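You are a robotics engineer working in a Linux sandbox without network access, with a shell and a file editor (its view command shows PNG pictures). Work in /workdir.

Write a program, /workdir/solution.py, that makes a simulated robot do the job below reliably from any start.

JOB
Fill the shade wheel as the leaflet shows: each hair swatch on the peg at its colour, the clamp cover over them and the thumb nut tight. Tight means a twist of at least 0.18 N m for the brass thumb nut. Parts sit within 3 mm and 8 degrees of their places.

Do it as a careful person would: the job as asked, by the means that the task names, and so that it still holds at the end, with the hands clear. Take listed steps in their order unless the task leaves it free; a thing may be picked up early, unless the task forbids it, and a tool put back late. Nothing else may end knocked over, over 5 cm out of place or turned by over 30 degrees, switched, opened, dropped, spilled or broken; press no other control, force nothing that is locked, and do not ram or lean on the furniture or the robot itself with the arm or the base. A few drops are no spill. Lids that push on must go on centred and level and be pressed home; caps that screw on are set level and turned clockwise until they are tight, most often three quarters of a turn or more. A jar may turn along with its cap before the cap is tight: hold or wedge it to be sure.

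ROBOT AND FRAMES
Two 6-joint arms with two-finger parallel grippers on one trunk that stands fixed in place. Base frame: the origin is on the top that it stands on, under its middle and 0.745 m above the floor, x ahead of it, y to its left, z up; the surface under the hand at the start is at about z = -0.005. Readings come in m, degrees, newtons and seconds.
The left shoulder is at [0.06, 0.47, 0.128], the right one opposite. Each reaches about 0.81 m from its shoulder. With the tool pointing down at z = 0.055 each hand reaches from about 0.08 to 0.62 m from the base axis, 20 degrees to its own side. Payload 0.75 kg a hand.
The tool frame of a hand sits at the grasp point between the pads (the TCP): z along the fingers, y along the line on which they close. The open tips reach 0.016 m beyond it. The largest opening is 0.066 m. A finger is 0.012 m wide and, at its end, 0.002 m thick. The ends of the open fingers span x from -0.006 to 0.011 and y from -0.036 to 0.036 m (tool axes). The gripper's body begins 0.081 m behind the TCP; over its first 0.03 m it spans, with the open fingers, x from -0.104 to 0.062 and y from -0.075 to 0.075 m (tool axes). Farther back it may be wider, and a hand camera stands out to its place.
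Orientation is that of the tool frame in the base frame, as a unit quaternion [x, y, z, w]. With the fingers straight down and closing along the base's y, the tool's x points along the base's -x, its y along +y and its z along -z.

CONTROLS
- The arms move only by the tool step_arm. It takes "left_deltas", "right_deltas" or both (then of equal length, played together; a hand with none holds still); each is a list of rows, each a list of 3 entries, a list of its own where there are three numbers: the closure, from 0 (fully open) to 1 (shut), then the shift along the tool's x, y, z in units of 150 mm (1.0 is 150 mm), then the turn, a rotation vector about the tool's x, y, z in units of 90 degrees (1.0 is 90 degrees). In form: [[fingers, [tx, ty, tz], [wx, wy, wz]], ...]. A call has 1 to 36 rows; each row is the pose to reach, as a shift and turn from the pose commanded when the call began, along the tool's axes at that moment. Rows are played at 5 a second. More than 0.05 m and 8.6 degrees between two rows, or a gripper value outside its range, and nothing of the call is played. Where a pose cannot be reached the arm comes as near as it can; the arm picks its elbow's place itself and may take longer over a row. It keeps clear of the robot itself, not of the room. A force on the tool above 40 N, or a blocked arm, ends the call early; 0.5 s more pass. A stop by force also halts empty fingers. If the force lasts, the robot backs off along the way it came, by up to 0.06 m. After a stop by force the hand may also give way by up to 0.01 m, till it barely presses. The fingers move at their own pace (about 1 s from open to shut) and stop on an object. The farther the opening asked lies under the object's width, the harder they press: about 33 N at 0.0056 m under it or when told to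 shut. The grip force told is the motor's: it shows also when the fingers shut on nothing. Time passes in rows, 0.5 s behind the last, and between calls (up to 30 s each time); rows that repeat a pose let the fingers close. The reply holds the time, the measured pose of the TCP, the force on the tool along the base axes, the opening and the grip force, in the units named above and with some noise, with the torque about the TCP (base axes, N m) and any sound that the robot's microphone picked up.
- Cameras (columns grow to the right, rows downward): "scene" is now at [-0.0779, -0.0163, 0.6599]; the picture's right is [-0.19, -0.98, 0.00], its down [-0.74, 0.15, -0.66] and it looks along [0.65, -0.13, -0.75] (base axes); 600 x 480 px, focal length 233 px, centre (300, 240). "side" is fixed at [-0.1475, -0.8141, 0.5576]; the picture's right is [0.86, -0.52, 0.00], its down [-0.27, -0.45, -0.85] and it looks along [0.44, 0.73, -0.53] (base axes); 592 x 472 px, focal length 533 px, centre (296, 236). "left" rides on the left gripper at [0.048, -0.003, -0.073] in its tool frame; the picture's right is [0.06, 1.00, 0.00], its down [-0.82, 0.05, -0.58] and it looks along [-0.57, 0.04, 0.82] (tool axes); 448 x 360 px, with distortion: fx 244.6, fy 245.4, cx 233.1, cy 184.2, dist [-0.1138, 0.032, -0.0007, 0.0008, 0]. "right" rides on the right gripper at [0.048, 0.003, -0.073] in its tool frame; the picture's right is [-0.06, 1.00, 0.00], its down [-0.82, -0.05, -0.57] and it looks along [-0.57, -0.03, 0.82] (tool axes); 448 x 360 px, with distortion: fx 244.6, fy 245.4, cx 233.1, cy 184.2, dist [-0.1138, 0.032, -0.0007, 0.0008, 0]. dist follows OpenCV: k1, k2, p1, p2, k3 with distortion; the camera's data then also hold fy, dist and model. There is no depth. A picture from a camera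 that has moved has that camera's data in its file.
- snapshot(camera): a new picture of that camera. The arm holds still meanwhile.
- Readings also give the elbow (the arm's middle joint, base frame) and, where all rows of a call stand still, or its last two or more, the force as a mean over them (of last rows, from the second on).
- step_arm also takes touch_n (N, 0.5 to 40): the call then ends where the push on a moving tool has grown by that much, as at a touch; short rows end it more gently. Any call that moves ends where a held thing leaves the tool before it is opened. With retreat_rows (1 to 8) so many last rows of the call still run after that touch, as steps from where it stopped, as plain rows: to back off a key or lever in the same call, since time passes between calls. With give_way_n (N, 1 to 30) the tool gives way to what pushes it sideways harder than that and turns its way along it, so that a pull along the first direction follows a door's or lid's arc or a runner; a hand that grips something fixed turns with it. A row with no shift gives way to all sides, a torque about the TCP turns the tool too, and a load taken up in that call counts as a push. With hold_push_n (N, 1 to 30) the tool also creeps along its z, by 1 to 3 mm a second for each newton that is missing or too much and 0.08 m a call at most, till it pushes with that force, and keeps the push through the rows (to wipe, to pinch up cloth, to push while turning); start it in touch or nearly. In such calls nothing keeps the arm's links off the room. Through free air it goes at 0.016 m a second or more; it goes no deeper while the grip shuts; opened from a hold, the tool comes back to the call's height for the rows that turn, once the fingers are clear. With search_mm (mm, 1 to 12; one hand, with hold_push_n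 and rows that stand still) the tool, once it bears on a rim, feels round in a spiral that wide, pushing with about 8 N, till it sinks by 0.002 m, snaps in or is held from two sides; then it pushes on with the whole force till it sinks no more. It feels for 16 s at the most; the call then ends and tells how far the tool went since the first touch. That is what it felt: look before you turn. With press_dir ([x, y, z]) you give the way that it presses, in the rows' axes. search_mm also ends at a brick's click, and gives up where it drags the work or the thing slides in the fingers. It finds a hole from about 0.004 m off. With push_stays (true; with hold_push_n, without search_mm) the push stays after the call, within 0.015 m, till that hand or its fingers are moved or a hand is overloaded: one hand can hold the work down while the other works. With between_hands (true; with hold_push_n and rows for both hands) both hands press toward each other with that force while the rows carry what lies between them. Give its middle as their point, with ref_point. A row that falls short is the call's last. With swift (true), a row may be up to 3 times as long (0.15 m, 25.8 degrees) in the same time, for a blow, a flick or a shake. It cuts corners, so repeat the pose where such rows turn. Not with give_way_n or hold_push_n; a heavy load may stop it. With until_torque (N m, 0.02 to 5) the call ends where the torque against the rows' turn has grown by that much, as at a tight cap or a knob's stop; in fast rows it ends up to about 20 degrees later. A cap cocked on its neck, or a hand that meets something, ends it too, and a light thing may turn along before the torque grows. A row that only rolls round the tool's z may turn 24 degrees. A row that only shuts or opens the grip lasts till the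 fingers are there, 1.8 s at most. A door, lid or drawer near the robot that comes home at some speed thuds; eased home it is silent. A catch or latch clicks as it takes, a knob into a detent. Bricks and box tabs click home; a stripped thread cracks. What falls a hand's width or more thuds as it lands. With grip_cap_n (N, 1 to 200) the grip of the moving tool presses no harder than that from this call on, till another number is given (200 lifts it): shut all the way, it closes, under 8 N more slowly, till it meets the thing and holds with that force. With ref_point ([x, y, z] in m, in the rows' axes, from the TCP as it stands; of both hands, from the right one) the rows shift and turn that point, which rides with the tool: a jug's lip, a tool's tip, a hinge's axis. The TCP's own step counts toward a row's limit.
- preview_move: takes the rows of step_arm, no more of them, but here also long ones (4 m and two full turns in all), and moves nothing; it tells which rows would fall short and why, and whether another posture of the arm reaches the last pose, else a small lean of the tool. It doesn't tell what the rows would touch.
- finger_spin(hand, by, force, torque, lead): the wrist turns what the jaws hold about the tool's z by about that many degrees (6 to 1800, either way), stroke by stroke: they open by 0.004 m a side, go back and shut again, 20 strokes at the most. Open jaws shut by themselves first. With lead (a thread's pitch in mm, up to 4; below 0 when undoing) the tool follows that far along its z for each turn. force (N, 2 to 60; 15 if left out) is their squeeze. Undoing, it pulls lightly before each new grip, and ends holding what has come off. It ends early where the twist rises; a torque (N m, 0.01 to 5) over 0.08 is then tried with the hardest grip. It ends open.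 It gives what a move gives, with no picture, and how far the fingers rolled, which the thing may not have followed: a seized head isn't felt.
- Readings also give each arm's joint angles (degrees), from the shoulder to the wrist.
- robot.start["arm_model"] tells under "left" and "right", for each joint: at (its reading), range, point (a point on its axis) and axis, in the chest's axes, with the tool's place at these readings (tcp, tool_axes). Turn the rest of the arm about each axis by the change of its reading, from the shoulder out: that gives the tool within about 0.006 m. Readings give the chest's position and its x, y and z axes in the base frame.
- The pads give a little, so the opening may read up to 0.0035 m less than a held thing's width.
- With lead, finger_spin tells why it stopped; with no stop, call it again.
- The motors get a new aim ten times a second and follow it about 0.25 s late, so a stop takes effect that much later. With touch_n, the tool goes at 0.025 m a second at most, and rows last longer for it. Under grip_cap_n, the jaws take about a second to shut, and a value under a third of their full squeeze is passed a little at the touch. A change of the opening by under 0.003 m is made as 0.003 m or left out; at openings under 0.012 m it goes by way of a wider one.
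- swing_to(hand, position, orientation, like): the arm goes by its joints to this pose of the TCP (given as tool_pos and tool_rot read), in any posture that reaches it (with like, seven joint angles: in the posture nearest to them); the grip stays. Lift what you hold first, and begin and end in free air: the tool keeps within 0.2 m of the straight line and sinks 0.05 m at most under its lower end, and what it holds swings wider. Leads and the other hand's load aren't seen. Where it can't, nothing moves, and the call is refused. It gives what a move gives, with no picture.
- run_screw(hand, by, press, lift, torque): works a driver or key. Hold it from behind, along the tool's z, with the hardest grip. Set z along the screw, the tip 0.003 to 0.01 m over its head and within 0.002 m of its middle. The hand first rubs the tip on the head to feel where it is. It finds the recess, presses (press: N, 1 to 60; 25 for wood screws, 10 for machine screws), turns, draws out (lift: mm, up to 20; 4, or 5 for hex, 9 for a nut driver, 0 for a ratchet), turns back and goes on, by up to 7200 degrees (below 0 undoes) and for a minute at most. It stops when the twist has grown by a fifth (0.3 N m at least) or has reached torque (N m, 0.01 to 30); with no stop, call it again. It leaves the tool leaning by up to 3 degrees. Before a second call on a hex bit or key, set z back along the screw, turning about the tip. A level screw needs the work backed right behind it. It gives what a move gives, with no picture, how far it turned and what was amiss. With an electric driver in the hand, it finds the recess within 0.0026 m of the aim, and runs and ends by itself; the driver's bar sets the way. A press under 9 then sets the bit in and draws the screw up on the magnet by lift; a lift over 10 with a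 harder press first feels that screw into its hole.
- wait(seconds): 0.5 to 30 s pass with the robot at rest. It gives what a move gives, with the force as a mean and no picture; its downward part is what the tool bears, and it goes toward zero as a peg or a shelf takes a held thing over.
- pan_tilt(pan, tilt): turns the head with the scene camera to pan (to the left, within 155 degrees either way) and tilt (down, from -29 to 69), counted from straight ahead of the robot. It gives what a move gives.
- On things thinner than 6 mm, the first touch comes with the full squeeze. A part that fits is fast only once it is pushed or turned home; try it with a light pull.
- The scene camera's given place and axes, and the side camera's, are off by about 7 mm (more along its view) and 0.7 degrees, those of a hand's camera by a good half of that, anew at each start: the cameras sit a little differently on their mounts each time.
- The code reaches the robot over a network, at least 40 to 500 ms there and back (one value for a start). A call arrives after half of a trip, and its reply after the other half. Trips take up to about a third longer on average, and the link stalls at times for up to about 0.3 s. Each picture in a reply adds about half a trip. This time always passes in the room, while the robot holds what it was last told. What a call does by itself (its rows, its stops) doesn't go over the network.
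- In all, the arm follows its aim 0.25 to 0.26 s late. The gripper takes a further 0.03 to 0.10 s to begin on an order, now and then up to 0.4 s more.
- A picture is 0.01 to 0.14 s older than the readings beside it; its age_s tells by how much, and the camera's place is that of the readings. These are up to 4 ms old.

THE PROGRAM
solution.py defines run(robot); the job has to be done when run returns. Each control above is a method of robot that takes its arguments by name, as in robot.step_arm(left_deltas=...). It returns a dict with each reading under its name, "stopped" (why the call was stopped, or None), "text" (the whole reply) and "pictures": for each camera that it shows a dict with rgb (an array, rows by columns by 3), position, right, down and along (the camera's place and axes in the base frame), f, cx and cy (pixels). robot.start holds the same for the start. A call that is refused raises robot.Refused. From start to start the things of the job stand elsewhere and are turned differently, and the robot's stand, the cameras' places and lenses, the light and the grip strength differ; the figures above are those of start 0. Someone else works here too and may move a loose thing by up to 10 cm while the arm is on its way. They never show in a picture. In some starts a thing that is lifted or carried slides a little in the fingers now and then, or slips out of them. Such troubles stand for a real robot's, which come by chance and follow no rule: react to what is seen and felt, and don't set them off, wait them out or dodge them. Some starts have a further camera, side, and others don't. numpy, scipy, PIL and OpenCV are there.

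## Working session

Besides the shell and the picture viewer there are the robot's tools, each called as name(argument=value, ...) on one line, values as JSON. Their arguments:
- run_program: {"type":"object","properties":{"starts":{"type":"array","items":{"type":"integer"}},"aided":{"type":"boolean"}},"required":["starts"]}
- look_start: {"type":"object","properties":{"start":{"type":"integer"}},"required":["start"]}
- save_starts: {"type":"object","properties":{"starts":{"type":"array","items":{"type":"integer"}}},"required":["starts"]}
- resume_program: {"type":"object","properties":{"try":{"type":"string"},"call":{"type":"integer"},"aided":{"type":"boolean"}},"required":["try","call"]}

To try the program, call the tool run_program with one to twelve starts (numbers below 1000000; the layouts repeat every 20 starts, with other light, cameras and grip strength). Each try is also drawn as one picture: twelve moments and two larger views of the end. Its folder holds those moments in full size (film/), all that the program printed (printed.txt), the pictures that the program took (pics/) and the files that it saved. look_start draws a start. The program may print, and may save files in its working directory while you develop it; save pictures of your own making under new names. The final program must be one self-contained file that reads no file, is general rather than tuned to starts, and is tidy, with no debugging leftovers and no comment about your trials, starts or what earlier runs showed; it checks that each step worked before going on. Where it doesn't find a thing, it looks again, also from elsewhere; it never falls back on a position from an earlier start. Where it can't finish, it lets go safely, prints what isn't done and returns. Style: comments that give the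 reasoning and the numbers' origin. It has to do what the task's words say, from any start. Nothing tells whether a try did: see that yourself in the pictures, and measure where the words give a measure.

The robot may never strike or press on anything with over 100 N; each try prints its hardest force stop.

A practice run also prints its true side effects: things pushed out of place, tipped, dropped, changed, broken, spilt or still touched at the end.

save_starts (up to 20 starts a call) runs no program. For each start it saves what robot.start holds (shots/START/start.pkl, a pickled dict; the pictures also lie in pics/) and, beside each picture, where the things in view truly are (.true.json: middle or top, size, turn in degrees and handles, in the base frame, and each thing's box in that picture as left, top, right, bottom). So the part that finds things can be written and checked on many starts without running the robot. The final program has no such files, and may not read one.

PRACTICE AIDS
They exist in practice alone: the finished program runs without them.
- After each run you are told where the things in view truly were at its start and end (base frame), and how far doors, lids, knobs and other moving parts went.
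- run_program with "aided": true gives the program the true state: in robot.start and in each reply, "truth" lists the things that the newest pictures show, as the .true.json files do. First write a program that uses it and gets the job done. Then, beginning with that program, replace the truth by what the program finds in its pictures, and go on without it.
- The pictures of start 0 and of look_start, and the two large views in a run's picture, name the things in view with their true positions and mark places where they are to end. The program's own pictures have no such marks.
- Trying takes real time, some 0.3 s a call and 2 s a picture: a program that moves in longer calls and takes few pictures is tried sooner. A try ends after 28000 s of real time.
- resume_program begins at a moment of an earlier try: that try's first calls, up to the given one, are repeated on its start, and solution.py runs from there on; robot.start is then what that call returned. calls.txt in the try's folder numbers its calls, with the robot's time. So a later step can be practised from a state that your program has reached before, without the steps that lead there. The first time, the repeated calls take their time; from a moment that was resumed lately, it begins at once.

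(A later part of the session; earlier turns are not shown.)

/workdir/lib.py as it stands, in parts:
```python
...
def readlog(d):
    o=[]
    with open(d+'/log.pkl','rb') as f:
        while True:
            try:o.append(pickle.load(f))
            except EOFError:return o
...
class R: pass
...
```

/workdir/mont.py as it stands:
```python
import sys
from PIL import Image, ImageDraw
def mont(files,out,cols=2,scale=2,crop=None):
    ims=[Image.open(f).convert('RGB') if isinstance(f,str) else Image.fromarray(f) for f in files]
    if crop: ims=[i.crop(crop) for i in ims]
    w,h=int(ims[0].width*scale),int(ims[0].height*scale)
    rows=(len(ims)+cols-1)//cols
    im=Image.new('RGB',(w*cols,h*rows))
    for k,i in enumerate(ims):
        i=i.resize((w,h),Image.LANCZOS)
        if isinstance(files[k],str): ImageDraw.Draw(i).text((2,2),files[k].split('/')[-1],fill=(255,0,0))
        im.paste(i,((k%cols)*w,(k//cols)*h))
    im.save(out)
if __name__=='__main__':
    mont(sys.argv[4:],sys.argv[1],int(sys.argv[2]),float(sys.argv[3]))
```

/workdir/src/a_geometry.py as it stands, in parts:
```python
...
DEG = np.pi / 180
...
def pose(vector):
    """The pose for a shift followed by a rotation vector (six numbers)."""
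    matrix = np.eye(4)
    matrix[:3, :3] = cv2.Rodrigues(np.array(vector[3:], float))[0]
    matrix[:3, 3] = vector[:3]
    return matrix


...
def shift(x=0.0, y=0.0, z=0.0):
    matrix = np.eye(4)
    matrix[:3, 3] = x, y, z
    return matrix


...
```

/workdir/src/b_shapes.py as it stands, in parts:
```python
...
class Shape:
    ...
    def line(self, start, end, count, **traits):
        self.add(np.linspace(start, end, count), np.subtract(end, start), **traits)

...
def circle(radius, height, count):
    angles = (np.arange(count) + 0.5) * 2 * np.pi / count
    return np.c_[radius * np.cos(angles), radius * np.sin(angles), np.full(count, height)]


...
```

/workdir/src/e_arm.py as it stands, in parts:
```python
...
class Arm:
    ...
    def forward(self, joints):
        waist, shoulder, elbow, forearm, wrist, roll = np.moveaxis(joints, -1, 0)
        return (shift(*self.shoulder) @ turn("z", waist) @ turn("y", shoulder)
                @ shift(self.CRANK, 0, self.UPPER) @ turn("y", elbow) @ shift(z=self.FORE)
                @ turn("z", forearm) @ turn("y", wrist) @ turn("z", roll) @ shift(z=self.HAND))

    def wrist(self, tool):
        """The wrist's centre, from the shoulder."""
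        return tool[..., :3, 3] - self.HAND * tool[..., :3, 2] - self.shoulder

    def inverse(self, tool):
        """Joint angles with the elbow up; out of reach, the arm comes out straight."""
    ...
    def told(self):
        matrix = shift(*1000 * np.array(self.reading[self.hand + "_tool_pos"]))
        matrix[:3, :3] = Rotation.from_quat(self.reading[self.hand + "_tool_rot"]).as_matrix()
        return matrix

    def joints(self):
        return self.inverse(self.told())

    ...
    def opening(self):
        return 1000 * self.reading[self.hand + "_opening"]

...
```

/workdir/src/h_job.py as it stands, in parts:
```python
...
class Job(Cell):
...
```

```bash
cd /workdir; grep -n -B14 -A3 "SETBACK brown" runs/018_start22/notes.txt | cut -c1-190 | head -90
```

```text
232-[292 370s]    at 44.20 [-0.38  0.45 -2.66] [ 1.60 -0.80 15.40] [-0.05 -0.79 -0.10  0.03 -0.51 -0.11]
233-[295 373s] wheel [-0.14  0.29  0.37  0.00  0.07  0.02] [0.82] 259
234-[295 373s] SEATED grey swatch [ 0.01 -0.31  0.30  0.41 -0.07  0.18] 0.93 54
235-[295 373s] plan brown swatch 2.95 0.00 0.00
236-[295 373s]   grasp left (-15, False)
237-[300 380s] relocate [ 0.10 -0.33 -1.71  0.01  0.16 -0.11] 0.98 64 61 2.76 10.50
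238-[302 382s] relocate [ 0.01  0.01  0.02 -0.01  0.23  0.01] 0.95 123 122 1.21 10.52
239-[303 384s]    at 12.89 [-1.31  0.52  0.72] [ 2.20 -1.10  8.60] [-0.08 -0.44 -0.37  0.13 -0.13 -0.11]
240-[304 385s]    at 12.89 [0.83 0.14 1.61] [10.50 -5.70 -6.20] [-0.02 -0.60 -0.35  0.13 -0.17  0.02]
241-[306 386s] held [ 0.26 -0.08  0.69  0.19  0.33  0.13] 0.79 34 34 10.80
242-[310 393s] held [-0.07  0.17  0.21 -0.04  0.17 -0.17] 0.81 34 33 10.80
243-[310 393s] wheel [-1.30  0.69  0.95  0.11  0.01  0.01] [0.96] 201
244-[312 395s] held [-0.12 -0.02  0.17  0.13  0.04  0.12] 0.88 36 36 10.80
245-[312 395s] wheel [-0.10  0.01  1.20  0.17  0.02  0.01] [0.96] 187
246:[313 396s] SETBACK brown swatch the left arm was stopped: stopped in row 2 (left hand): the force on the tool passed its limit at 40 N (the readings are from after the stop); the command
247-[320 406s] held [ 0.05 -0.08 -0.10  0.27 -0.04 -0.11] 0.76 32 32 10.80
248-[321 408s]    at 15.71 [-0.48  0.45 -1.41] [ 1.80 -0.30 16.00] [ 0.16 -0.35 -0.32 -0.41 -0.17  0.47]
249-[324 413s] plan brown swatch 3.06 0.00 0.00
250-[324 413s]   grasp left (-15, False)
251-[327 415s] relocate [ 0.97  0.01  0.20 -0.00 -0.23  0.06] 0.98 64 61 2.83 10.71
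252-[329 417s] relocate [ 0.02  0.03 -0.30  0.01  0.12 -0.03] 0.96 125 125 1.24 10.41
253-[330 419s]    at 12.84 [-0.11  0.54  1.09] [ 0.90 -1.20  7.50] [-0.21 -0.33 -0.42  0.19 -0.03 -0.23]
254-[332 420s] held [ 0.10 -0.27  0.89  0.06  0.53  0.22] 0.90 38 38 10.80
255-[336 427s] held [-0.05  0.15  0.12 -0.22  0.13  0.00] 0.71 30 30 10.80
256-[336 427s] wheel [0.15 0.07 0.93 0.13 0.01 0.04] [0.97] 195
257-[338 429s] held [-0.09 -0.10  0.10  0.15 -0.07 -0.18] 0.86 36 36 10.80
258-[338 429s] wheel [-0.15  0.06  1.10  0.20  0.01 -0.03] [0.97] 188
259-[339 430s]    at 54.06 [0.03 0.94 0.68] [ 0.60 -3.20  4.40] [ 0.08 -1.77 -0.01 -0.21 -0.26  0.25]
260-[340 431s]    at 54.06 [ 0.05 -0.71  6.03] [  3.00 -14.60  -6.60] [ 0.08 -1.94 -0.18 -0.21 -0.13  0.15]
261-[341 432s]    at 54.06 [-0.56 -0.37 -2.46] [-11.40  33.50  -4.30] [ 0.08 -1.84 -0.17 -0.21 -0.21  0.10]
262-[342 433s]    at 54.06 [-0.47 -0.05 -1.54] [  6.70 -16.00   4.30] [ 0.08 -1.84 -0.15 -0.21 -0.24  0.10]
263-[343 434s]    at 54.06 [-0.77  0.54 -0.02] [ 11.90 -34.50   2.10] [ 0.08 -1.77 -0.18 -0.21 -0.12  0.10]
264:[344 435s] SETBACK brown swatch the left arm was stopped: stopped in row 2 (left hand): the force on the tool passed its limit at 40 N (the readings are from after the stop); the command
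265-[351 445s] held [ 0.14  0.11 -0.18  0.07 -0.07 -0.23] 0.79 33 33 10.80
266-[352 447s]    at 15.68 [ 0.02  0.51 -1.37] [ 1.10  0.50 12.90] [-0.05 -0.37 -0.13  0.44 -0.46 -0.41]
267-[355 451s] plan brown swatch 3.07 0.00 0.00
268-[355 451s]   grasp left (5, False)
269-[355 451s]   grasp left (5, False)
270-[355 451s]   grasp right (5, False)
271-[357 453s] meeting [172.36  41.49   0.36   0.00   0.00 144.00] 0.32 270
272-[360 457s] relocate [ 0.27 -0.86  0.57 -0.03 -0.24  0.07] 0.98 60 60 1.47 10.99
273-[362 458s] relocate [-0.03  0.14  0.05  0.00  0.10 -0.09] 0.99 121 121 0.63 11.03
274-[363 460s]    at 12.68 [-0.32 -0.13 -0.31] [ 3.40 -0.40  7.10] [-0.03 -0.75 -0.33 -0.12  0.08 -0.00]
275-[365 462s] held [-0.03 -0.19  0.71  0.09  0.46  0.29] 0.88 36 34 10.80
276-[369 470s] held [ 0.24 -0.04  0.11 -0.14  0.31  0.18] 0.92 34 33 10.80
277-[370 471s]    at 5.86 [ 0.28  0.21 -0.43] [-0.20 -3.20  6.20] [ 0.12 -0.95 -0.54 -0.27  0.13  0.21]
278-[372 474s] plan brown swatch 0.05 0.02 0.00
279-[372 474s]   grasp right (5, False)
280-[377 483s] relocate [-1.16 -2.38 -0.10 -0.00  0.06  0.01] 0.92 56 51 0.95 0.26
281-[379 485s] relocate [ 0.14  0.00 -0.67  0.01  0.08  0.00] 0.95 112 112 1.87 -0.41
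282:[380 487s] SETBACK brown swatch the right arm was stopped: stopped in row 1 (right hand): the force on the tool passed its limit at 40 N (the readings are from after the stop); the comma
283-[388 499s] sighting Swatch [171.93  40.80   1.48  -0.04   0.04 143.86] [('brown ', 0.8), ('orange', 25.9)] 0.20
284-[388 499s] plan brown swatch 0.07 0.03 0.00
285-[388 499s]   grasp right (5, False)
286-[392 507s] relocate [-1.03 -3.28 -1.11 -0.02  0.06  0.12] 0.92 56 51 1.07 0.37
287-[394 509s] relocate [ 0.22  0.04 -0.91  0.01  0.03 -0.03] 0.96 109 103 1.84 -0.54
288-[395 510s]    at 1.13 [0.58 3.90 0.10] [ -4.50 -35.30  14.80] [-0.08  0.02 -0.39  0.18 -0.60 -0.23]
289:[396 511s] SETBACK brown swatch the right arm was stopped: stopped in row 1 (right hand): the force on the tool passed its limit at 40 N (the readings are from after the stop); the comma
290-[402 521s] sighting Swatch [172.02  40.93   2.16  -0.04   0.03 143.95] [('brown ', 0.6), ('orange', 25.6)] 0.20
291-[402 521s] plan brown swatch 0.07 0.03 0.00
292-[402 521s]   grasp right (5, False)
```

```bash
cd /workdir && sed -n '/plan thumb nut/,$p' runs/018_start21/notes.txt | grep -v "  at \|wheel \[" | cut -c1-170; grep "twists\|stroke\|SEATED thumb\|SEATED clamp" runs/018_start22/notes.txt; sed -n '/plan clamp/,/SETBACK/p' runs/018_start22/notes.txt | head -8
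```

```text
[379 407s] plan thumb nut 0.50 0.00 0.50
[379 407s]   grasp right 0
[384 414s] relocate [-1.29  5.52 -2.11 -2.74  7.40  0.06] 0.85 32 41 0 10.13
[386 415s] relocate [ 1.60  0.62  1.05  2.78 -7.41 -0.18] 0.41 39 39 inf 10.93
[386 415s] SETBACK thumb nut it isn't where it was
[387 418s] plan thumb nut 0.50 0.00 0.50
[387 418s]   grasp right 0
[390 420s] relocate [-0.00  0.00  0.00 -0.05 -0.01  0.00] 0.00 0 0 inf 1.24
[390 420s] SETBACK thumb nut it isn't where it was
[394 424s] sighting Nut [ 385.38 -308.08    8.37   -0.03    0.00    0.00] [('thumb ', 0.0), ('red sw', inf)] 0.15
[394 424s] plan thumb nut 0.50 0.00 0.50
[394 424s]   grasp right 0
[397 427s] relocate [-2.64 -0.58  0.47  0.03  0.00  0.00] 0.94 45 44 0 8.84
[399 429s] relocate [ 1.51 -0.09 -4.31  0.01 -0.01  0.00] 0.88 84 85 0 4.53
[403 432s] held [-0.07  0.52 -0.01 -0.28  0.28  0.00] 0.92 35 37 31.10
[404 435s] SETBACK thumb nut the right arm was stopped: stopped in row 8 (right hand): the held thing left the tool; the commanded pose is now the measured one
[410 441s] sighting Nut [ 384.50 -309.89    7.21   -0.00   -0.00   -0.00] [('thumb ', 0.0), ('red sw', inf)] 0.16
[410 441s] plan thumb nut 0.50 0.00 0.50
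[410 441s]   grasp right 0
[413 444s] relocate [-1.64  0.57  0.90  0.00  0.01  0.00] 0.96 46 45 0 8.12
[415 445s] relocate [-0.30  0.06 -1.05  0.01 -0.02 -0.00] 0.79 76 81 0 7.06
[418 448s] held [ 0.39  0.57 -1.67 -0.45  2.40 -0.00] 0.89 29 34 30.20
[422 454s] held [ 0.01  0.03 -0.06  0.08  0.10  0.00] 0.89 34 31 30.20
[424 454s] held [-0.01  0.04 -0.14  0.15  0.36  0.00] 0.95 36 29 30.20
[429 458s] held [-0.33  0.03 -0.47  0.10  0.75  0.00] 0.92 35 36 30.50
[429 458s] THREAD [-1.12  0.52  1.03  0.40  1.50  0.17]
[433 461s] SEATED thumb nut [-0.08 -0.42 -0.71  0.33 -0.66 -0.00] 0.79 38
[440 473s] stroke 0.06
[445 483s] stroke -0.03
[450 493s] stroke -0.01
[458 509s] stroke 0.01
[468 525s] stroke 0.03
[473 537s] stroke 0.05
[490 560s] twists [0.00 0.00 0.33 0.28 0.34 0.32]
[494 563s] SEATED thumb nut [ 0.12  0.19 -0.99  0.36  0.48  0.00] 0.85 41
[488 624s] SEATED clamp cover [-0.09 -0.82  0.38 -0.72  0.85 -0.00] 0.71 53
[514 654s] SEATED thumb nut [-0.12  0.30  1.25 -0.12  0.74 -0.01] 0.85 41
[521 667s] stroke 0.07
[526 678s] stroke 0.08
[531 690s] stroke 0.01
[536 702s] stroke 0.02
[541 715s] stroke 0.08
[549 730s] stroke 0.07
[570 760s] twists [0.00 0.00 0.28 0.34 0.32]
[574 764s] SEATED thumb nut [-0.04 -0.12 -0.19  0.26  0.34  0.00] 0.83 40
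[457 586s] plan clamp cover 0.00 0.00 0.00
[457 586s]   grasp left 3
[460 591s] relocate [-1.68 -2.47 -0.41  0.13  0.26 -0.00] 0.89 76 77 0 3.94
[462 593s] relocate [ 0.00  0.00 -0.02  0.01 -0.00 -0.00] 0.48 77 78 inf 3.92
[462 593s] SETBACK clamp cover it isn't where it was
[466 600s] plan clamp cover 0.00 0.00 0.00
[466 600s]   grasp left 3
[469 603s] relocate [-1.73  0.44  0.64  0.23 -0.31 -0.00] 0.89 71 71 0 4.32
```

```bash
cd /workdir && cat > fr.py <<'EOF'
from lib import *
import sys
def jac(a,q):
    T=a.forward(q);J=np.zeros((6,6))
    for i in range(6):
        d=np.zeros(6);d[i]=1e-5;T2=a.forward(q+d)
        J[:3,i]=(T2-T)[:3,3]/1e-5/1000;J[3:,i]=Rotation.from_matrix(T2[:3,:3]@T[:3,:3].T).as_rotvec()/1e-5
    return J
def data(run):
    L=[l for l in readlog(run) if not isinstance(l[2],str)];r=R();r.start=L[0][2];j=Job(r);out=[]
    for i,(n,k,rep) in enumerate(L):
        if n not in('step_arm','swing_to'): continue
        h=k.get('hand') or ('left' if 'left_deltas' in k else 'right');a=j.arms[h=='right'];a.reading=rep
        w=np.r_[rep[h+'_contact_force'],rep[h+'_ft_torque']];q=a.joints();J=jac(a,q)
        out.append((i,h,w,J.T@w,q,norm(a.wrist(a.told())),rep['stopped'],J))
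    return out
if __name__=='__main__':
  for run in sys.argv[1:]:
    D=data(run)
    for h in('left','right'):
        t=np.array([d[3] for d in D if d[1]==h]);print(run,h,np.percentile(t,3,0),np.percentile(t,97,0))
    for d in D:
        if norm(d[2][:3])>24 or d[6]: print(d[0],d[1],d[2][:3],d[3],round(d[5]),(d[6] or '')[:16])
EOF
python3 fr.py runs/018_start22 runs/018_start21 runs/014_start0 runs/014_start3
```

```text
runs/018_start22 left [-1.38 -4.28 -7.24 -0.43 -6.61 -0.07] [1.45 4.74 7.49 0.39 6.61 0.07]
runs/018_start22 right [-0.81 -4.61 -5.47 -0.33 -3.38 -0.08] [0.72 4.08 6.98 0.30 5.98 0.07]
12 left [-3.50 25.80 -6.70] [ 2.12  2.27  5.49 -0.43  4.89 -0.00] 584 
14 left [ 13.70 -22.80   3.40] [ 1.22 -1.23 -6.97 -0.29 -4.94  0.03] 524 
16 left [  6.60 -24.70   2.70] [-0.47 -0.61 -6.44  0.47 -4.61 -0.04] 517 
92 left [-8.20 22.10 -6.30] [0.49 2.55 6.90 0.10 4.44 0.06] 537 
115 right [-12.70 -27.10  -7.50] [-0.21  3.41  7.33 -0.06  5.58  0.02] 577 
116 right [12.00 24.70  2.50] [-0.10 -1.78 -6.44 -0.16 -5.08  0.04] 564 
121 right [-10.20 -23.90  -3.50] [-0.62  3.07  7.02 -0.23  4.74  0.01] 557 
129 right [-13.20 -27.40  -8.50] [-0.02  3.62  7.20  0.16  5.58  0.02] 583 
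146 left [-17.20  29.10  -9.00] [-0.83  4.31  7.39  0.08  6.41  0.03] 594 
147 left [ 20.60 -31.70   3.20] [ 1.84 -2.45 -7.92  0.33 -7.26 -0.05] 583 
149 left [ 13.40 -21.50   2.90] [ 1.04 -2.73 -6.25 -0.02 -4.76 -0.06] 572 
151 left [-13.40  22.60  -2.00] [-0.70  2.76  6.54  0.00  5.19 -0.02] 573 
153 left [-15.80  26.00  -3.40] [-0.94  3.47  7.43  0.13  5.70 -0.04] 576 
154 left [-12.30  21.20  -2.90] [-0.58  3.06  6.20  0.10  4.90  0.06] 578 
158 left [ 18.70 -30.00   1.00] [ 1.45 -2.24 -7.83  0.12 -6.74 -0.03] 574 
160 left [-14.80  26.30  -3.50] [-0.40  3.43  7.51  0.26  5.75 -0.01] 574 
161 left [ 18.00 -29.80   0.50] [ 1.07 -2.13 -7.73  0.20 -6.66  0.00] 573 
172 left [-15.60  29.00  -7.10] [-0.12  4.41  7.66  0.38  6.25 -0.01] 590 
183 left [-11.60  32.70  -9.50] [ 2.43  4.59  7.63 -0.18  6.70  0.04] 594 
188 left [-10.00  24.60  -1.30] [ 1.32  2.35  5.38 -0.05  5.46  0.02] 593 
190 left [ 12.90 -35.40   2.30] [-2.53 -3.26 -7.48  0.11 -7.17  0.02] 592 
232 left [-8.60 23.00 -3.50] [ 0.53  2.02  4.93 -0.01  5.00 -0.00] 594 
238 left [ 12.60 -34.30   1.30] [-0.78 -2.53 -7.66  0.13 -6.61 -0.01] 581 
239 left [-9.20 26.80 -2.30] [0.96 2.85 6.43 0.01 5.13 0.02] 580 
241 left [-13.50  34.50  -2.90] [ 0.28  3.95  8.62 -0.31  6.96  0.03] 581 
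243 left [-8.10 23.10 -6.90] [ 0.76  4.64  6.35 -0.24  4.73 -0.04] 591 
308 left [-7.00 24.40 -3.90] [-0.31  2.08  5.04  0.21  5.20 -0.01] 595 
309 left [-10.40  30.20  -4.50] [-1.38  3.71  7.05  0.14  6.78 -0.05] 595 
313 left [-10.60  29.40  -4.90] [-1.57  4.33  7.21  0.06  5.99  0.03] 591 stopped in row 2
314 left [  9.80 -26.80   2.70] [ 1.42 -2.98 -6.11 -0.11 -5.40  0.03] 590 
315 left [ 10.70 -27.40   3.50] [ 1.85 -3.48 -6.47 -0.01 -5.55  0.01] 590 
317 left [  8.50 -22.60   0.90] [ 1.48 -0.13 -3.88  0.39 -5.13 -0.02] 595 
334 left [-10.90  32.40  -8.00] [-1.15  3.95  7.22  0.27  6.60 -0.07] 595 
335 left [-9.90 31.80 -5.50] [-0.85  4.29  7.53  0.42  7.04 -0.05] 595 
337 left [-11.00  32.10  -3.80] [-1.49  4.36  7.54  0.17  7.15 -0.04] 596 
341 left [-11.40  33.50  -4.30] [-1.45  4.14  7.31 -0.00  6.77  0.06] 596 
343 left [ 11.90 -34.50   2.10] [ 1.54 -3.00 -6.96  0.08 -6.96 -0.02] 595 
344 left [-9.00 25.20 -5.80] [-1.31  4.68  6.37  0.12  5.08  0.03] 595 stopped in row 2
347 left [ 10.50 -29.80   0.50] [ 1.43 -1.47 -5.43  0.19 -6.09  0.03] 596 
375 right [ -3.30 -32.40  -9.50] [-0.77  4.51  7.83  0.12  6.05  0.01] 587 
380 right [-0.60  0.00  3.50] [ 0.37 -2.25 -1.32 -0.05 -0.30 -0.01] 562 stopped in row 1
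382 right [ -4.00 -33.10  -7.60] [-0.58  3.75  6.91  0.16  6.12  0.02] 594 
385 right [ 5.50 36.90  7.70] [ 0.06 -3.08 -7.03 -0.33 -6.92  0.01] 596 
390 right [ -2.90 -32.70  -8.10] [-1.04  3.74  7.47 -0.01  6.13  0.04] 587 
395 right [ -4.50 -35.30  14.80] [-0.44 -4.42  5.01 -0.14  6.87  0.05] 562 
396 right [ 0.80 23.10  7.30] [ 1.39 -6.25 -7.83  0.05 -4.16  0.02] 564 stopped in row 1
399 right [ -4.60 -32.70  -8.40] [-0.15  4.02  7.01  0.28  6.08  0.03] 595 
404 right [ -2.80 -31.50  -9.30] [-1.01  4.48  7.70  0.02  5.95  0.05] 587 
409 right [ -4.10 -30.00   4.00] [-0.24  0.88  6.64  0.18  5.70  0.03] 561 
410 right [ -2.80 -32.20   5.70] [-1.14  0.24  6.73 -0.10  6.19  0.04] 563 
411 right [ -1.10 -23.90   3.20] [-1.29  0.57  5.04 -0.42  4.40 -0.06] 564 
414 right [ -4.10 -32.20  -8.70] [-0.44  4.02  6.96  0.18  6.09  0.04] 595 
441 left [  6.20 -35.10   3.30] [-1.29 -2.21 -7.23  0.17 -6.77  0.05] 584 
448 left [-6.70 29.60  8.80] [ 0.25 -3.35  3.70 -0.27  5.74 -0.01] 577 
449 left [-5.30 29.70  9.70] [ 1.09 -3.64  3.61  0.07  5.96 -0.01] 578 
450 left [-6.20 33.40 -5.40] [ 1.05  3.86  7.48 -0.21  6.44 -0.03] 589 
452 left [-5.80 30.30 -6.50] [ 0.87  3.81  6.63 -0.43  5.80 -0.02] 594 
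455 left [  7.10 -30.80   6.10] [-1.81 -1.89 -7.33 -0.08 -6.14 -0.03] 567 
476 left [-9.30 22.80 -5.70] [-0.23  3.17  7.03  0.14  5.24 -0.00] 562 
479 left [-9.30 24.70 -5.40] [0.11 3.37 7.41 0.32 5.12 0.02] 558 
482 left [-8.60 22.10 -6.10] [-0.01  3.71  7.01  0.24  4.53  0.00] 558 
562 right [0.00 0.20 0.30] [-0.19  0.10  0.11  0.11  0.21  0.23] 480 stopped in row 1
runs/018_start21 left [-1.36 -4.85 -7.01 -0.45 -6.52 -0.07] [1.60 4.45 6.50 0.39 5.88 0.10]
runs/018_start21 right [-1.18 -4.62 -7.81 -0.42 -6.41 -0.09] [0.86 4.63 8.01 0.42 6.27 0.09]
9 left [-3.40 27.00 -4.20] [ 3.63  1.76  5.00 -0.77  4.85  0.06] 581 
30 right [ -3.60 -34.90  -4.50] [-5.49  1.56  5.44  0.69  6.39  0.02] 587 
32 right [ 9.10 22.50  1.90] [ 1.16 -0.76 -6.24 -0.24 -4.59  0.01] 522 
47 left [-21.80   4.70  -9.50] [-0.21  1.69  5.20  0.24  3.38 -0.02] 564 
83 right [ -9.50 -24.40  -4.70] [-1.25  2.69  6.86  0.19  5.51  0.06] 567 
86 right [ 7.10 18.50 16.00] [ 0.86 -9.72 -9.66 -0.47 -3.66  0.01] 545 
90 right [ -9.50 -24.40  -1.90] [-1.07  2.49  6.90  0.10  4.85 -0.02] 551 
91 right [ -8.90 -25.90  -2.50] [-1.71  2.90  7.38 -0.08  5.10 -0.01] 552 
92 right [ -9.90 -26.40  -3.30] [-1.35  3.35  7.77  0.04  5.26 -0.01] 553 
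99 right [-11.00 -26.50  -7.80] [-0.91  3.57  7.10  0.36  5.32  0.03] 578 
136 right [-17.40 -31.80  -8.60] [ 0.02  4.75  8.10 -0.08  7.02  0.03] 594 
139 right [16.70 28.80  1.60] [-0.67 -2.80 -7.37 -0.01 -6.36  0.08] 582 
142 right [-16.20 -29.10  -3.40] [ 0.27  4.08  8.02  0.09  6.34 -0.00] 582 
143 right [-16.30 -29.80  -5.10] [ 0.13  5.07  8.59  0.04  6.50 -0.01] 583 
144 right [14.00 25.30  5.50] [-0.23 -4.96 -7.65  0.07 -5.43  0.06] 582 
145 right [17.30 29.60  4.20] [-0.72 -4.57 -8.42 -0.27 -6.45  0.01] 582 
147 right [14.40 26.20  4.50] [-0.20 -4.43 -7.55 -0.05 -5.59  0.05] 582 
148 right [17.60 30.90  0.60] [-0.49 -2.82 -7.83 -0.15 -6.73  0.00] 580 
149 right [-14.80 -24.90  -6.60] [ 0.76  4.81  7.13  0.07  5.57 -0.08] 592 
185 left [-18.40  23.20  -7.30] [-0.13  3.43  6.55  0.19  5.51  0.07] 590 
186 left [ 20.90 -25.40   3.30] [ 0.47 -2.41 -7.18 -0.07 -6.19 -0.05] 579 
198 left [-17.50  22.10  -6.90] [-0.13  3.12  6.14  0.22  5.34  0.05] 591 
209 right [-15.90 -26.60  -7.00] [-2.10  4.00  7.33 -0.03  6.30  0.04] 588 
210 right [19.60 30.60  3.00] [ 1.64 -2.41 -7.87 -0.18 -6.90 -0.01] 577 
221 right [-18.80 -28.80  -9.00] [-1.34  4.63  8.14  0.38  6.75 -0.00] 588 
232 left [-15.90  25.60  -8.30] [ 0.97  4.50  7.04 -0.19  5.89  0.03] 594 
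233 left [-15.70  24.10  -3.30] [ 0.69  3.16  6.19 -0.20  6.12  0.01] 596 
235 left [ 16.70 -25.70   1.20] [-0.66 -2.29 -6.25  0.27 -5.67  0.06] 587 
237 left [-17.30  25.70  -3.30] [ 0.42  3.71  6.93 -0.19  5.86 -0.02] 589 
238 left [ 14.30 -21.90  -1.90] [-0.63 -0.43 -4.43 -0.11 -4.94  0.02] 590 
240 left [ 20.30 -29.40   1.20] [-0.18 -2.71 -7.11  0.14 -6.67 -0.03] 590 
244 left [ 11.90 -20.30  12.80] [-1.12 -8.94 -8.50  0.23 -4.50  0.02] 589 
265 right [-20.00 -22.30  -6.90] [ 0.45  3.38  7.58  0.23  5.65 -0.03] 572 
279 right [-20.90 -24.80  -8.50] [-0.07  3.97  7.66 -0.10  6.03  0.02] 585 
289 right [-14.00 -19.30  -5.80] [-0.64  2.49  6.99 -0.20  4.42 -0.04] 532 
312 left [-14.60  25.60  -6.40] [-0.79  3.28  6.24  0.33  5.63 -0.03] 593 
313 left [-14.10  25.90  -3.50] [-0.64  3.21  6.27  0.34  6.28 -0.01] 596 
318 left [ 18.80 -30.90   0.60] [ 1.82 -2.14 -6.80  0.16 -6.72 -0.03] 590 
319 left [ 14.60 -27.40  -0.40] [ 0.44 -1.27 -5.60 -0.12 -5.69  0.02] 589 
320 left [ 15.90 -27.10  -0.70] [ 1.27 -1.08 -5.55  0.12 -5.75 -0.03] 589 
321 left [ 18.00 -31.60   2.30] [ 1.16 -3.25 -7.58 -0.12 -6.81  0.01] 588 
323 left [-14.30  27.30  -1.50] [-0.30  2.92  6.68  0.34  5.91 -0.02] 586 
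325 left [-16.50  29.60  -0.80] [-0.80  2.51  6.85  0.13  6.30 -0.05] 587 
330 left [ 16.60 -27.90   3.40] [ 1.49 -1.95 -6.17  0.23 -6.85  0.07] 595 
340 left [-14.00  26.50  -7.20] [-0.77  3.54  6.39  0.31  5.66 -0.05] 594 
341 left [-12.60  23.70  -3.80] [-0.92  3.26  5.97  0.07  5.78 -0.02] 596 
349 left [ 16.30 -28.20   3.00] [ 1.72 -3.59 -7.17 -0.03 -6.09 -0.07] 588 
353 left [ 16.00 -28.10   4.20] [ 1.67 -2.64 -6.75  0.02 -6.96  0.03] 593 
354 left [-14.10  24.90  -7.00] [-1.40  3.29  6.09 -0.04  5.52  0.06] 594 
355 left [-14.50  25.40  -6.30] [-1.41  2.77  5.82  0.11  5.54 -0.00] 595 
356 left [ 13.60 -23.60   4.70] [ 0.07 -1.22 -6.43  0.13 -5.08 -0.04] 554 
393 right [-20.10 -12.30 -10.60] [ 0.22  2.01  6.08 -0.19  3.62  0.02] 550 
404 right [2.30 1.10 1.40] [-0.00 -0.24 -0.89  0.03 -0.27 -0.01] 418 stopped in row 8
420 right [-16.20 -27.30  -9.20] [-0.79  4.64  8.45  0.00  6.00  0.00] 575 
421 right [17.00 27.10  2.00] [ 0.34 -1.55 -7.17 -0.15 -6.07 -0.03] 566 
423 right [16.40 27.90  2.10] [ 0.85 -1.75 -7.45 -0.10 -6.12 -0.06] 563 
427 right [-14.90 -25.20  -3.00] [-0.71  2.40  7.24  0.21  5.61  0.02] 563 
430 right [-18.50 -26.20   0.40] [0.62 0.72 6.85 0.54 6.06 0.05] 562 
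434 right [-12.60 -19.70  -8.10] [-0.08  4.14  6.56  0.19  4.31 -0.05] 575 
438 right [16.50 27.70  2.40] [ 0.70 -2.54 -7.74  0.01 -6.11 -0.02] 567 
439 right [17.80 29.10  1.00] [ 0.54 -1.85 -7.76 -0.36 -6.44 -0.02] 566 
442 right [14.70 25.20  1.50] [ 0.74 -1.97 -6.88  0.04 -5.57  0.03] 565 
446 right [14.70 24.80  0.50] [ 0.73 -1.75 -6.85 -0.11 -5.84 -0.06] 565 
447 right [12.20 22.00 -0.20] [ 0.93 -0.83 -5.44  0.10 -4.75  0.03] 565 
449 right [18.20 27.90  1.30] [ 0.01 -1.93 -7.67 -0.22 -6.28 -0.04] 565 
450 right [18.00 29.20  1.00] [ 0.48 -1.86 -7.87 -0.12 -6.53 -0.02] 565 
454 right [-13.20 -22.60  -2.90] [-0.79  2.59  6.59  0.13  5.09  0.06] 568 
455 right [16.20 25.70  2.90] [ 0.33 -2.66 -7.42 -0.13 -5.75 -0.06] 567 
456 right [18.30 28.00  2.30] [ 0.05 -2.53 -8.02 -0.22 -6.34 -0.05] 565 
458 right [17.70 29.10  0.70] [ 0.60 -1.66 -7.74 -0.11 -6.44 -0.05] 563 
462 right [-15.70 -24.60  -4.60] [-0.19  3.59  7.62  0.13  5.48  0.03] 568 
463 right [13.80 22.30 -1.10] [ 0.40 -0.95 -5.88  0.05 -5.46 -0.02] 567 
464 right [16.50 27.40  0.60] [ 0.69 -1.99 -7.56  0.10 -6.53 -0.02] 567 
465 right [14.10 21.10 -0.30] [-0.12 -0.95 -5.62 -0.19 -4.97 -0.01] 566 
467 right [14.00 22.20  0.70] [ 0.21 -1.26 -5.85 -0.07 -4.86 -0.00] 565 
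469 right [13.10 21.70 -0.90] [ 0.49 -0.66 -5.51  0.08 -5.00 -0.01] 564 
470 right [13.80 24.50  0.80] [ 1.01 -1.58 -6.51  0.06 -5.42 -0.02] 564 
473 right [13.20 22.70 -0.40] [ 0.79 -0.78 -5.67  0.05 -5.00 -0.07] 564 
478 right [4.20 6.80 2.00] [-0.06 -1.07 -2.04 -0.15 -1.19  0.14] 565 stopped in row 1
479 right [-17.00 -27.30  -3.70] [-0.35  3.32  8.29 -0.05  6.22 -0.00] 564 
483 right [-15.70 -25.70  -4.90] [-0.46  3.83  8.02  0.26  5.67 -0.04] 566 
484 right [-15.10 -25.50  -4.50] [-0.69  3.59  7.76  0.18  5.56 -0.03] 567 
485 right [-15.40 -26.60  -4.80] [-0.89  3.78  7.99  0.15  5.78 -0.00] 569 
487 right [-15.50 -25.60  -1.10] [-0.23  1.59  6.54  0.14  5.47 -0.29] 570 
493 right [-14.20 -24.30  -7.90] [-0.77  4.19  7.08 -0.07  5.22  0.03] 583 
495 right [-17.70 -29.90  -9.20] [-0.82  4.22  7.84 -0.02  6.56 -0.02] 590 
runs/014_start0 left [-1.79 -5.37 -7.42 -0.36 -6.60 -0.08] [2.02 4.35 6.74 0.52 6.09 0.08]
runs/014_start0 right [-0.68 -3.91 -4.83 -0.34 -2.73 -0.07] [0.85 3.82 5.83 0.32 3.72 0.09]
6 left [-5.10 30.30 -6.40] [ 2.17  2.67  6.31 -0.22  5.89 -0.06] 589 
18 right [-14.60 -19.20  -8.50] [ 0.89  1.99  6.26 -0.57  4.34  0.02] 551 
120 right [-12.50 -26.90  -7.80] [ 0.09  3.58  7.43  0.20  5.38 -0.00] 574 
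121 right [10.00 22.50  2.90] [ 0.15 -1.98 -6.08 -0.18 -4.53 -0.02] 560 
125 right [11.20 27.50  0.70] [ 0.61 -2.05 -7.41 -0.07 -5.58 -0.01] 553 
126 right [ -9.50 -24.20  -3.20] [-0.68  3.05  7.10  0.06  4.79 -0.03] 554 
133 right [-12.60 -28.20  -8.40] [-0.18  3.74  7.55  0.16  5.65  0.06] 579 
152 left [-13.30  22.70  -5.10] [-0.60  2.57  6.46  0.30  5.26  0.04] 574 
159 left [ 13.50 -20.00  -2.20] [ 1.37 -0.24 -5.28  0.02 -4.62 -0.01] 552 
175 left [-12.20  20.10  -6.40] [-0.73  2.84  5.94  0.29  4.44  0.05] 575 
192 left [-14.40  24.10  -6.50] [-0.51  3.25  5.99  0.28  5.42  0.03] 594 
193 left [-13.80  25.20  -3.60] [-0.04  3.18  6.24  0.42  6.05  0.06] 595 
198 left [-17.40  26.70  -5.00] [-1.29  4.58  7.12 -0.13  5.99 -0.02] 595 
199 left [ 19.20 -32.60   1.70] [ 0.60 -3.38 -7.63 -0.26 -7.24 -0.01] 593 
201 left [ 18.90 -29.00   4.40] [ 1.38 -4.64 -7.75 -0.00 -6.51  0.05] 593 
206 left [ 17.80 -28.80   5.40] [ 0.99 -2.66 -6.78 -0.09 -7.02  0.01] 594 
241 left [-11.00  29.90  -7.80] [ 1.77  4.50  7.32  0.28  6.26 -0.01] 594 
242 left [-11.20  28.30  -3.60] [ 1.25  3.42  6.62 -0.02  6.35  0.01] 595 
244 left [ 12.70 -32.80   1.20] [-1.59 -2.54 -7.22 -0.21 -6.49 -0.00] 585 
250 left [  9.90 -28.60   6.90] [-1.93 -6.22 -8.70 -0.05 -5.84  0.01] 580 
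251 left [-11.80  28.40  -5.00] [ 0.85  3.98  7.02 -0.03  5.88 -0.00] 590 
253 left [-12.10  28.10  -5.80] [ 0.58  3.85  6.67 -0.20  5.86 -0.04] 594 
310 left [-12.30  28.90  -7.40] [-1.70  3.94  6.77  0.42  6.14 -0.07] 594 
311 left [-10.80  27.10  -4.00] [-1.43  3.48  6.30  0.42  6.19 -0.04] 596 
315 left [-10.40  23.30  -1.50] [-1.89  2.33  5.28 -0.02  5.10 -0.01] 590 
316 left [ 13.60 -32.80  -0.30] [ 1.98 -1.63 -6.36 -0.10 -6.71 -0.03] 590 
318 left [ 13.40 -31.60   0.70] [ 2.06 -1.98 -6.62 -0.08 -6.44 -0.04] 586 
319 left [ 14.90 -32.60   0.30] [ 2.74 -1.83 -6.87 -0.02 -6.70 -0.07] 584 
321 left [ 12.40 -24.70   5.40] [ 2.73 -4.60 -7.13 -0.14 -5.17 -0.08] 581 
325 left [-12.30  28.40  -4.00] [-1.92  3.33  6.71  0.16  5.91  0.03] 588 
327 left [-11.00  27.80  -5.30] [-1.30  3.56  6.34  0.39  5.77  0.07] 593 
runs/014_start3 left [-1.57 -4.06 -6.64 -0.51 -5.05 -0.06] [2.13 5.24 8.14 0.51 6.73 0.08]
runs/014_start3 right [-0.75 -3.29 -4.98 -0.37 -2.89 -0.07] [0.86 3.95 5.25 0.36 3.24 0.08]
6 left [-4.80 28.30 -7.40] [ 2.53  3.67  7.68 -0.74  5.57 -0.05] 564 
9 left [ 16.90 -23.70   0.90] [ 2.13 -0.53 -6.44 -0.51 -5.02  0.05] 539 
12 left [-8.60 32.50 -9.40] [ 1.68  4.44  8.36 -0.40  6.61 -0.01] 582 
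32 right [ -7.50 -24.00  -6.20] [-2.26  2.03  5.71  0.34  3.94 -0.02] 563 
156 left [-7.10 29.60 -5.20] [ 1.53  3.31  7.15  0.03  6.58 -0.05] 587 
157 left [  9.60 -35.10   2.70] [-0.83 -2.32 -8.02  0.26 -6.88  0.00] 574 
162 left [  8.00 -32.00   0.10] [-1.21 -1.82 -7.42  0.36 -6.05  0.07] 564 
163 left [-5.20 27.20 -4.10] [ 1.79  3.88  7.56 -0.23  5.20  0.01] 564 
164 left [-6.60 28.90 -2.70] [ 1.38  3.12  7.48 -0.32  5.54 -0.04] 565 
172 left [-8.40 33.50 -9.00] [ 1.21  4.44  8.29 -0.37  6.73 -0.02] 585 
182 left [-7.90 22.40 -5.00] [0.43 3.16 6.51 0.09 5.23 0.01] 575 
185 left [-10.90  28.40  -3.30] [-0.05  3.55  8.01 -0.33  5.69 -0.00] 563 
187 left [-10.40  28.60  -3.90] [ 0.26  3.85  8.14 -0.19  5.74 -0.00] 565 
194 left [-11.00  32.80 -10.40] [ 0.97  5.17  8.63  0.13  6.77 -0.04] 587 
228 left [-18.10  27.50  -7.70] [-1.85  4.52  7.87  0.13  6.74 -0.02] 589 
229 left [ 20.60 -30.90   2.70] [ 2.15 -2.39 -7.91  0.02 -7.03 -0.00] 578 
234 left [-14.50  24.00  -4.00] [-0.90  3.97  7.58  0.51  5.28  0.01] 566 
240 left [-13.20  21.90  -1.90] [-0.97  3.03  6.77  0.27  5.47 -0.07] 570 
243 left [-17.20  25.70  -3.10] [-1.81  3.54  7.83  0.42  5.78  0.01] 568 
244 left [-16.60  25.70  -3.50] [-1.57  3.80  7.90  0.47  5.79  0.06] 569 
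246 left [ 13.50 -22.50   1.70] [ 0.79 -2.57 -6.42 -0.39 -4.82  0.01] 567 
252 left [-18.50  30.70  -8.10] [-1.11  4.10  8.04  0.36  6.98  0.03] 589 
317 right [ -4.80 -22.90  -6.40] [-0.34  2.73  6.61  0.25  4.21  0.01] 547 
```

```bash
cd /workdir && cat > fr2.py <<'EOF'
from fr import *
run='runs/018_start22'
D=data(run);L=readlog(run);r=R();r.start=L[0][2];j=Job(r)
for d in D:
    if d[0] in (311,313,314,339,340,341,342,343,344,345,378,380,381,393,395,396,397):
        a=j.arms[d[1]=='right'];k=L[d[0]][1];rows=k.get(d[1]+'_deltas')
        print(d[0],L[d[0]][0],a.forward(d[4])[:3,3],d[4][1:3]/DEG,d[2][:3],(a.forward(d[4])[:3,:3]@np.array(rows[-1][1])*150,len(rows)) if rows else '',bool(d[6]),L[d[0]][2]['time_s'])
import matplotlib
EOF
python3 fr2.py; cat > fr3.py <<'EOF'
from fr import *
im=np.full((460,1200,3),255,np.uint8)
for n,run in enumerate(sys.argv[1:]):
    D=data(run)
    for h in('left','right'):
        e=np.array([(d[5],norm(d[2][:3])) for d in D if d[1]==h])
        print(run,h,[int(e[(e[:,0]>=lo)&(e[:,0]<hi),1].max(initial=0)) for lo,hi in zip((400,460,490,510,530,545,560,575,588),(460,490,510,530,545,560,575,588,610))])
EOF
python3 fr3.py runs/018_start22 runs/018_start21 runs/014_start0 runs/014_start3
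```

```text
311 step_arm [ 213.30 -107.10   80.30] [54.18 32.03] [-6.10 17.70 -0.90] (array([  4.15,  -9.07, -26.88]), 3) False 394.6
313 step_arm [ 212.50 -103.60   72.40] [52.52 36.73] [-10.60  29.40  -4.90] (array([-1.01,  2.76, 13.96]), 2) True 396.3
314 swing_to [ 212.80 -103.00   68.70] [52.46 37.53] [  9.80 -26.80   2.70]  False 397.3
339 step_arm [ 211.20 -105.10   70.10] [54.77 32.88] [ 0.60 -3.20  4.40] (array([  0.23,   3.04, -10.67]), 1) False 430.2
340 step_arm [ 211.20 -103.50   64.70] [54.74 33.95] [  3.00 -14.60  -6.60] (array([ 0.79, -1.64, 27.08]), 1) False 431.1
341 step_arm [ 211.80 -103.80   73.20] [54.95 31.93] [-11.40  33.50  -4.30] (array([ -0.97,   1.03, -18.92]), 2) False 432.2
342 step_arm [ 211.70 -104.10   72.30] [54.85 32.31] [  6.70 -16.00   4.30] (array([-1.03,  0.21,  3.90]), 1) False 433.2
343 step_arm [ 212.00 -104.70   70.80] [54.73 32.84] [ 11.90 -34.50   2.10] (array([ 0.66, -1.14, 15.20]), 1) False 434.2
344 step_arm [ 211.50 -104.00   69.20] [54.90 32.80] [-9.00 25.20 -5.80] (array([ 0.14,  0.38, -5.24]), 2) True 435.1
345 swing_to [ 211.30 -103.80   69.40] [54.78 33.00] [ 1.40 -6.70 -0.80]  False 436.1
378 step_arm [142.10  62.60  14.90] [47.19 57.27] [-0.60 11.20 16.10] (array([  3.74,  -6.68, -57.54]), 3) False 485.0
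380 step_arm [141.90  63.00  15.20] [48.38 55.01] [-0.60  0.00  3.50] (array([-3.22,  5.83, -4.72]), 1) True 486.7
381 swing_to [141.90  63.10  15.20] [48.40 54.96] [-0.40 -7.10  8.70]  False 487.7
393 step_arm [140.30  63.50  14.50] [47.27 57.18] [ 1.20 15.10 17.40] (array([  3.13,  -5.24, -57.97]), 3) False 508.6
395 step_arm [140.60  64.40  14.90] [48.25 55.30] [ -4.50 -35.30  14.80] (array([-0.58,  5.18, -4.65]), 1) False 510.0
396 step_arm [140.40  64.90  15.00] [48.82 54.22] [ 0.80 23.10  7.30] (array([-0.01,  1.84, -0.13]), 1) True 511.0
397 swing_to [140.40  64.90  15.00] [48.93 54.01] [ -0.90 -10.90   8.40]  False 512.0
runs/018_start22 left [18, 20, 19, 26, 24, 26, 35, 37, 37]
runs/018_start22 right [18, 20, 19, 21, 23, 26, 38, 33, 38]
runs/018_start21 left [18, 0, 17, 21, 20, 27, 24, 33, 36]
runs/018_start21 right [19, 18, 21, 24, 25, 28, 34, 36, 37]
runs/014_start0 left [18, 18, 0, 20, 21, 24, 26, 35, 37]
runs/014_start0 right [15, 21, 20, 21, 23, 29, 30, 32, 0]
runs/014_start3 left [17, 21, 19, 23, 29, 23, 36, 37, 36]
runs/014_start3 right [16, 20, 21, 9, 23, 24, 25, 0, 0]Traceback (most recent call last):
  File "/workdir/fr2.py", line 8, in <module>
    import matplotlib
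ModuleNotFoundError: No module named 'matplotlib'
```

```bash
cd /workdir && cat moves.py; cat > fr2.py <<'EOF'
from fr import *
def cmds(run):
    L=[l for l in readlog(run) if not isinstance(l[2],str)];r=R();r.start=L[0][2];j=Job(r);aim={a.hand:a.told() for a in j.arms};out=[]
    for i,(n,k,rep) in enumerate(L):
        if n not in('step_arm','swing_to'): continue
        h=k.get('hand') or ('left' if 'left_deltas' in k else 'right');a=j.arms[h=='right'];q0=a.joints();a.reading=rep;c0=a.inverse(aim[h])
        if n=='swing_to':
            T=shift(*np.array(k['position'])*1000);T[:3,:3]=Rotation.from_quat(k['orientation']).as_matrix();path=[T]
        else: path=[aim[h]@pose(np.r_[np.array(x[1])*150,np.array(x[2])*90*DEG]) for x in k[h+'_deltas']]
        aim[h]=a.told() if rep['stopped'] else path[-1]
        out.append(dict(i=i,n=n,h=h,a=a,q0=q0,q=a.joints(),c0=c0,c=a.inverse(np.array(path)),f=np.array(rep[h+'_contact_force']),stop=rep['stopped'],p=a.told()[:3,3],r=norm(a.wrist(a.told())),rh=norm(a.wrist(a.told())[:2]),open=a.opening()))
    return out
if __name__=='__main__':
  for d in cmds(sys.argv[1]):
    if any(int(a)<=d['i']<=int(b) for a,b in zip(sys.argv[2::2],sys.argv[3::2])):
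        s=[1,2,4];print(d['i'],d['n'][:5],d['p'],'q',d['q'][s]/DEG,'lag',(d['c'][-1]-d['q'])[s]/DEG,'c2',d['c'][-3:,1]/DEG,d['f'],'STOP' if d['stop'] else '')
EOF
python3 fr2.py runs/018_start22 373 380 333 344
```

```text
from lib import *
class R: pass
def moves(run):
  L=readlog(run);r=R();r.start=L[0][2]
  A={h:Arm(r,h) for h in('left','right')};D=[]
  for i,(n,k,rep) in enumerate(L):
    if isinstance(rep,str): continue
    if n=='swing_to':
        h=k['hand'];a=A[h];a.aim=shift(*1000*np.array(k['position']));a.aim[:3,:3]=Rotation.from_quat(k['orientation']).as_matrix();st=None
    elif n=='step_arm':
        h=[x for x in k if 'deltas' in x][0].split('_')[0];a=A[h];row=k[h+'_deltas'][-1];st=np.r_[np.array(row[1])*150,np.array(row[2])*90*DEG];a.aim=a.aim@pose(st)
    else: continue
    a.reading=rep;q=a.inverse(a.told());T=a.forward(q)
    J=np.array([np.r_[(a.forward(q+e)-T)[:3,3]/1000,Rotation.from_matrix(a.forward(q+e)[:3,:3]@T[:3,:3].T).as_rotvec()]/1e-6 for e in np.eye(6)*1e-6]).T
    D.append(dict(i=i,h=h,st=st,aim=a.aim,q=q,qa=a.inverse(a.aim),J=J,F=np.array(rep[h+'_contact_force']),M=np.array(rep[h+'_ft_torque']),T=T,n=len(k.get(h+'_deltas',[])),qr=np.array(rep[h+'_joint angles'])[a.REAL_JOINTS]*a.signs,el=np.array(rep[h+'_elbow'])*1000,rep={k:v for k,v in rep.items() if k!='pictures'}))
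  return D,A
333 step_ [312.80 331.10 145.30] q [-19.65 127.69  58.61] lag [-1.38 -1.05  0.39] c2 [-18.78 -20.00 -21.03] [  2.30  -1.40 -10.70] 
334 swing [205.40 -80.40 137.30] q [47.82 33.11 96.22] lag [-0.52 -0.38 -0.23] c2 [47.31] [-10.90  32.40  -8.00] 
335 step_ [209.60 -95.00 105.40] q [51.07 33.18 91.69] lag [-0.25 -0.84 -0.26] c2 [48.37 49.54 50.82] [-9.90 31.80 -5.50] 
337 step_ [ 211.00 -103.80   75.80] q [54.63 32.07 89.45] lag [-0.62 -0.21 -0.85] c2 [51.71 52.81 54.01] [-11.00  32.10  -3.80] 
339 step_ [ 211.20 -105.10   70.10] q [54.77 32.88 88.29] lag [-0.47  0.38 -0.28] c2 [54.30] [ 0.60 -3.20  4.40] 
340 step_ [ 211.20 -103.50   64.70] q [54.74 33.95 87.75] lag [-3.45  0.08 -0.19] c2 [51.29] [  3.00 -14.60  -6.60] 
341 step_ [ 211.80 -103.80   73.20] q [54.95 31.93 89.42] lag [-0.42 -0.64 -0.08] c2 [54.30 54.53] [-11.40  33.50  -4.30] 
342 step_ [ 211.70 -104.10   72.30] q [54.85 32.31 89.04] lag [-1.40  0.36 -0.49] c2 [53.45] [  6.70 -16.00   4.30] 
343 step_ [ 212.00 -104.70   70.80] q [54.73 32.84 88.40] lag [-2.97  0.27 -0.20] c2 [51.76] [ 11.90 -34.50   2.10] 
344 step_ [ 211.50 -104.00   69.20] q [54.90 32.80 88.62] lag [-3.67  2.34 -2.07] c2 [51.43 51.23] [-9.00 25.20 -5.80] STOP
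373 step_ [148.30  62.20 149.60] q [10.55 91.77 74.83] lag [-2.16 -0.80  0.32] c2 [9.82 9.05 8.39] [-0.20 -0.20 -8.90] 
374 swing [282.00 476.90 217.50] q [-25.12 116.65  89.80] lag [-1.36  0.17  0.08] c2 [-26.47] [14.20 -0.80  5.30] 
375 swing [138.90  64.10 136.00] q [43.87 40.11 98.76] lag [-0.42 -0.80  0.03] c2 [43.45] [ -3.30 -32.40  -9.50] 
376 step_ [138.80  66.70  66.70] q [43.57 53.88 84.10] lag [-0.50  0.40 -0.52] c2 [40.92 42.75 43.06] [0.20 4.60 5.90] 
378 step_ [142.10  62.60  14.90] q [47.19 57.27 79.21] lag [ 0.27  0.15 -0.62] c2 [46.10 46.74 47.46] [-0.60 11.20 16.10] 
380 step_ [141.90  63.00  15.20] q [48.38 55.01 81.49] lag [ 1.35 -1.02 -1.14] c2 [49.73] [-0.60  0.00  3.50] STOP
```

```bash
cd /workdir && cat > fr4.py <<'EOF'
from fr2 import *
runs=['runs/018_start22','runs/018_start21','runs/014_start0','runs/014_start3']
ALL={r:cmds(r) for r in runs}
def loads(q):
    s2=np.sin(q[1]+0.196);s3=np.sin(q[1]+q[2]);return s2,s3
if __name__=='__main__':
  im=np.full((900,1200,3),255,np.uint8)
  cols=[(0,0,255),(0,150,255),(0,160,0),(0,255,0),(255,0,0),(255,200,0),(0,0,0),(200,0,200)]
  n=0
  for r in runs:
    for h in('left','right'):
        for d in ALL[r]:
            if d['h']!=h or d['stop'] or d['p'][2]<75: continue
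            c=np.vstack([d['c0'],d['c']]);last=np.sign(c[-1]-c[-2]);went=d['q']-d['q0'];lag=(c[-1]-d['q'])/DEG
            for k,(x,ox,oy,sc) in {0:(d['rh']/600,0,0,100),1:(d['rh']/600,400,-130,70),2:(d['rh']/600,800,-50,100),3:(d['q'][3]/1.5+.5,0,450,100),4:(d['rh']/600,400,450,100),5:(d['rh']/600,800,450,100)}.items():
                if abs(went[k])>0.4*DEG and np.sign(went[k])==last[k]:
                    cv2.circle(im,(int(ox+x*400),int(oy+225-lag[k]*sc)),3 if last[k]>0 else 2,cols[n],1 if last[k]>0 else -1)
                for y in range(-4,2):
                    if abs(y*sc)<150 or k==1: cv2.line(im,(ox,oy+225-y*sc),(ox+(400 if y==0 else 15),oy+225-y*sc),(150,150,150))
        n+=1
  cv2.imwrite('/tmp/lag.png',im)
EOF
python3 fr4.py
```

```text
(no output)
```

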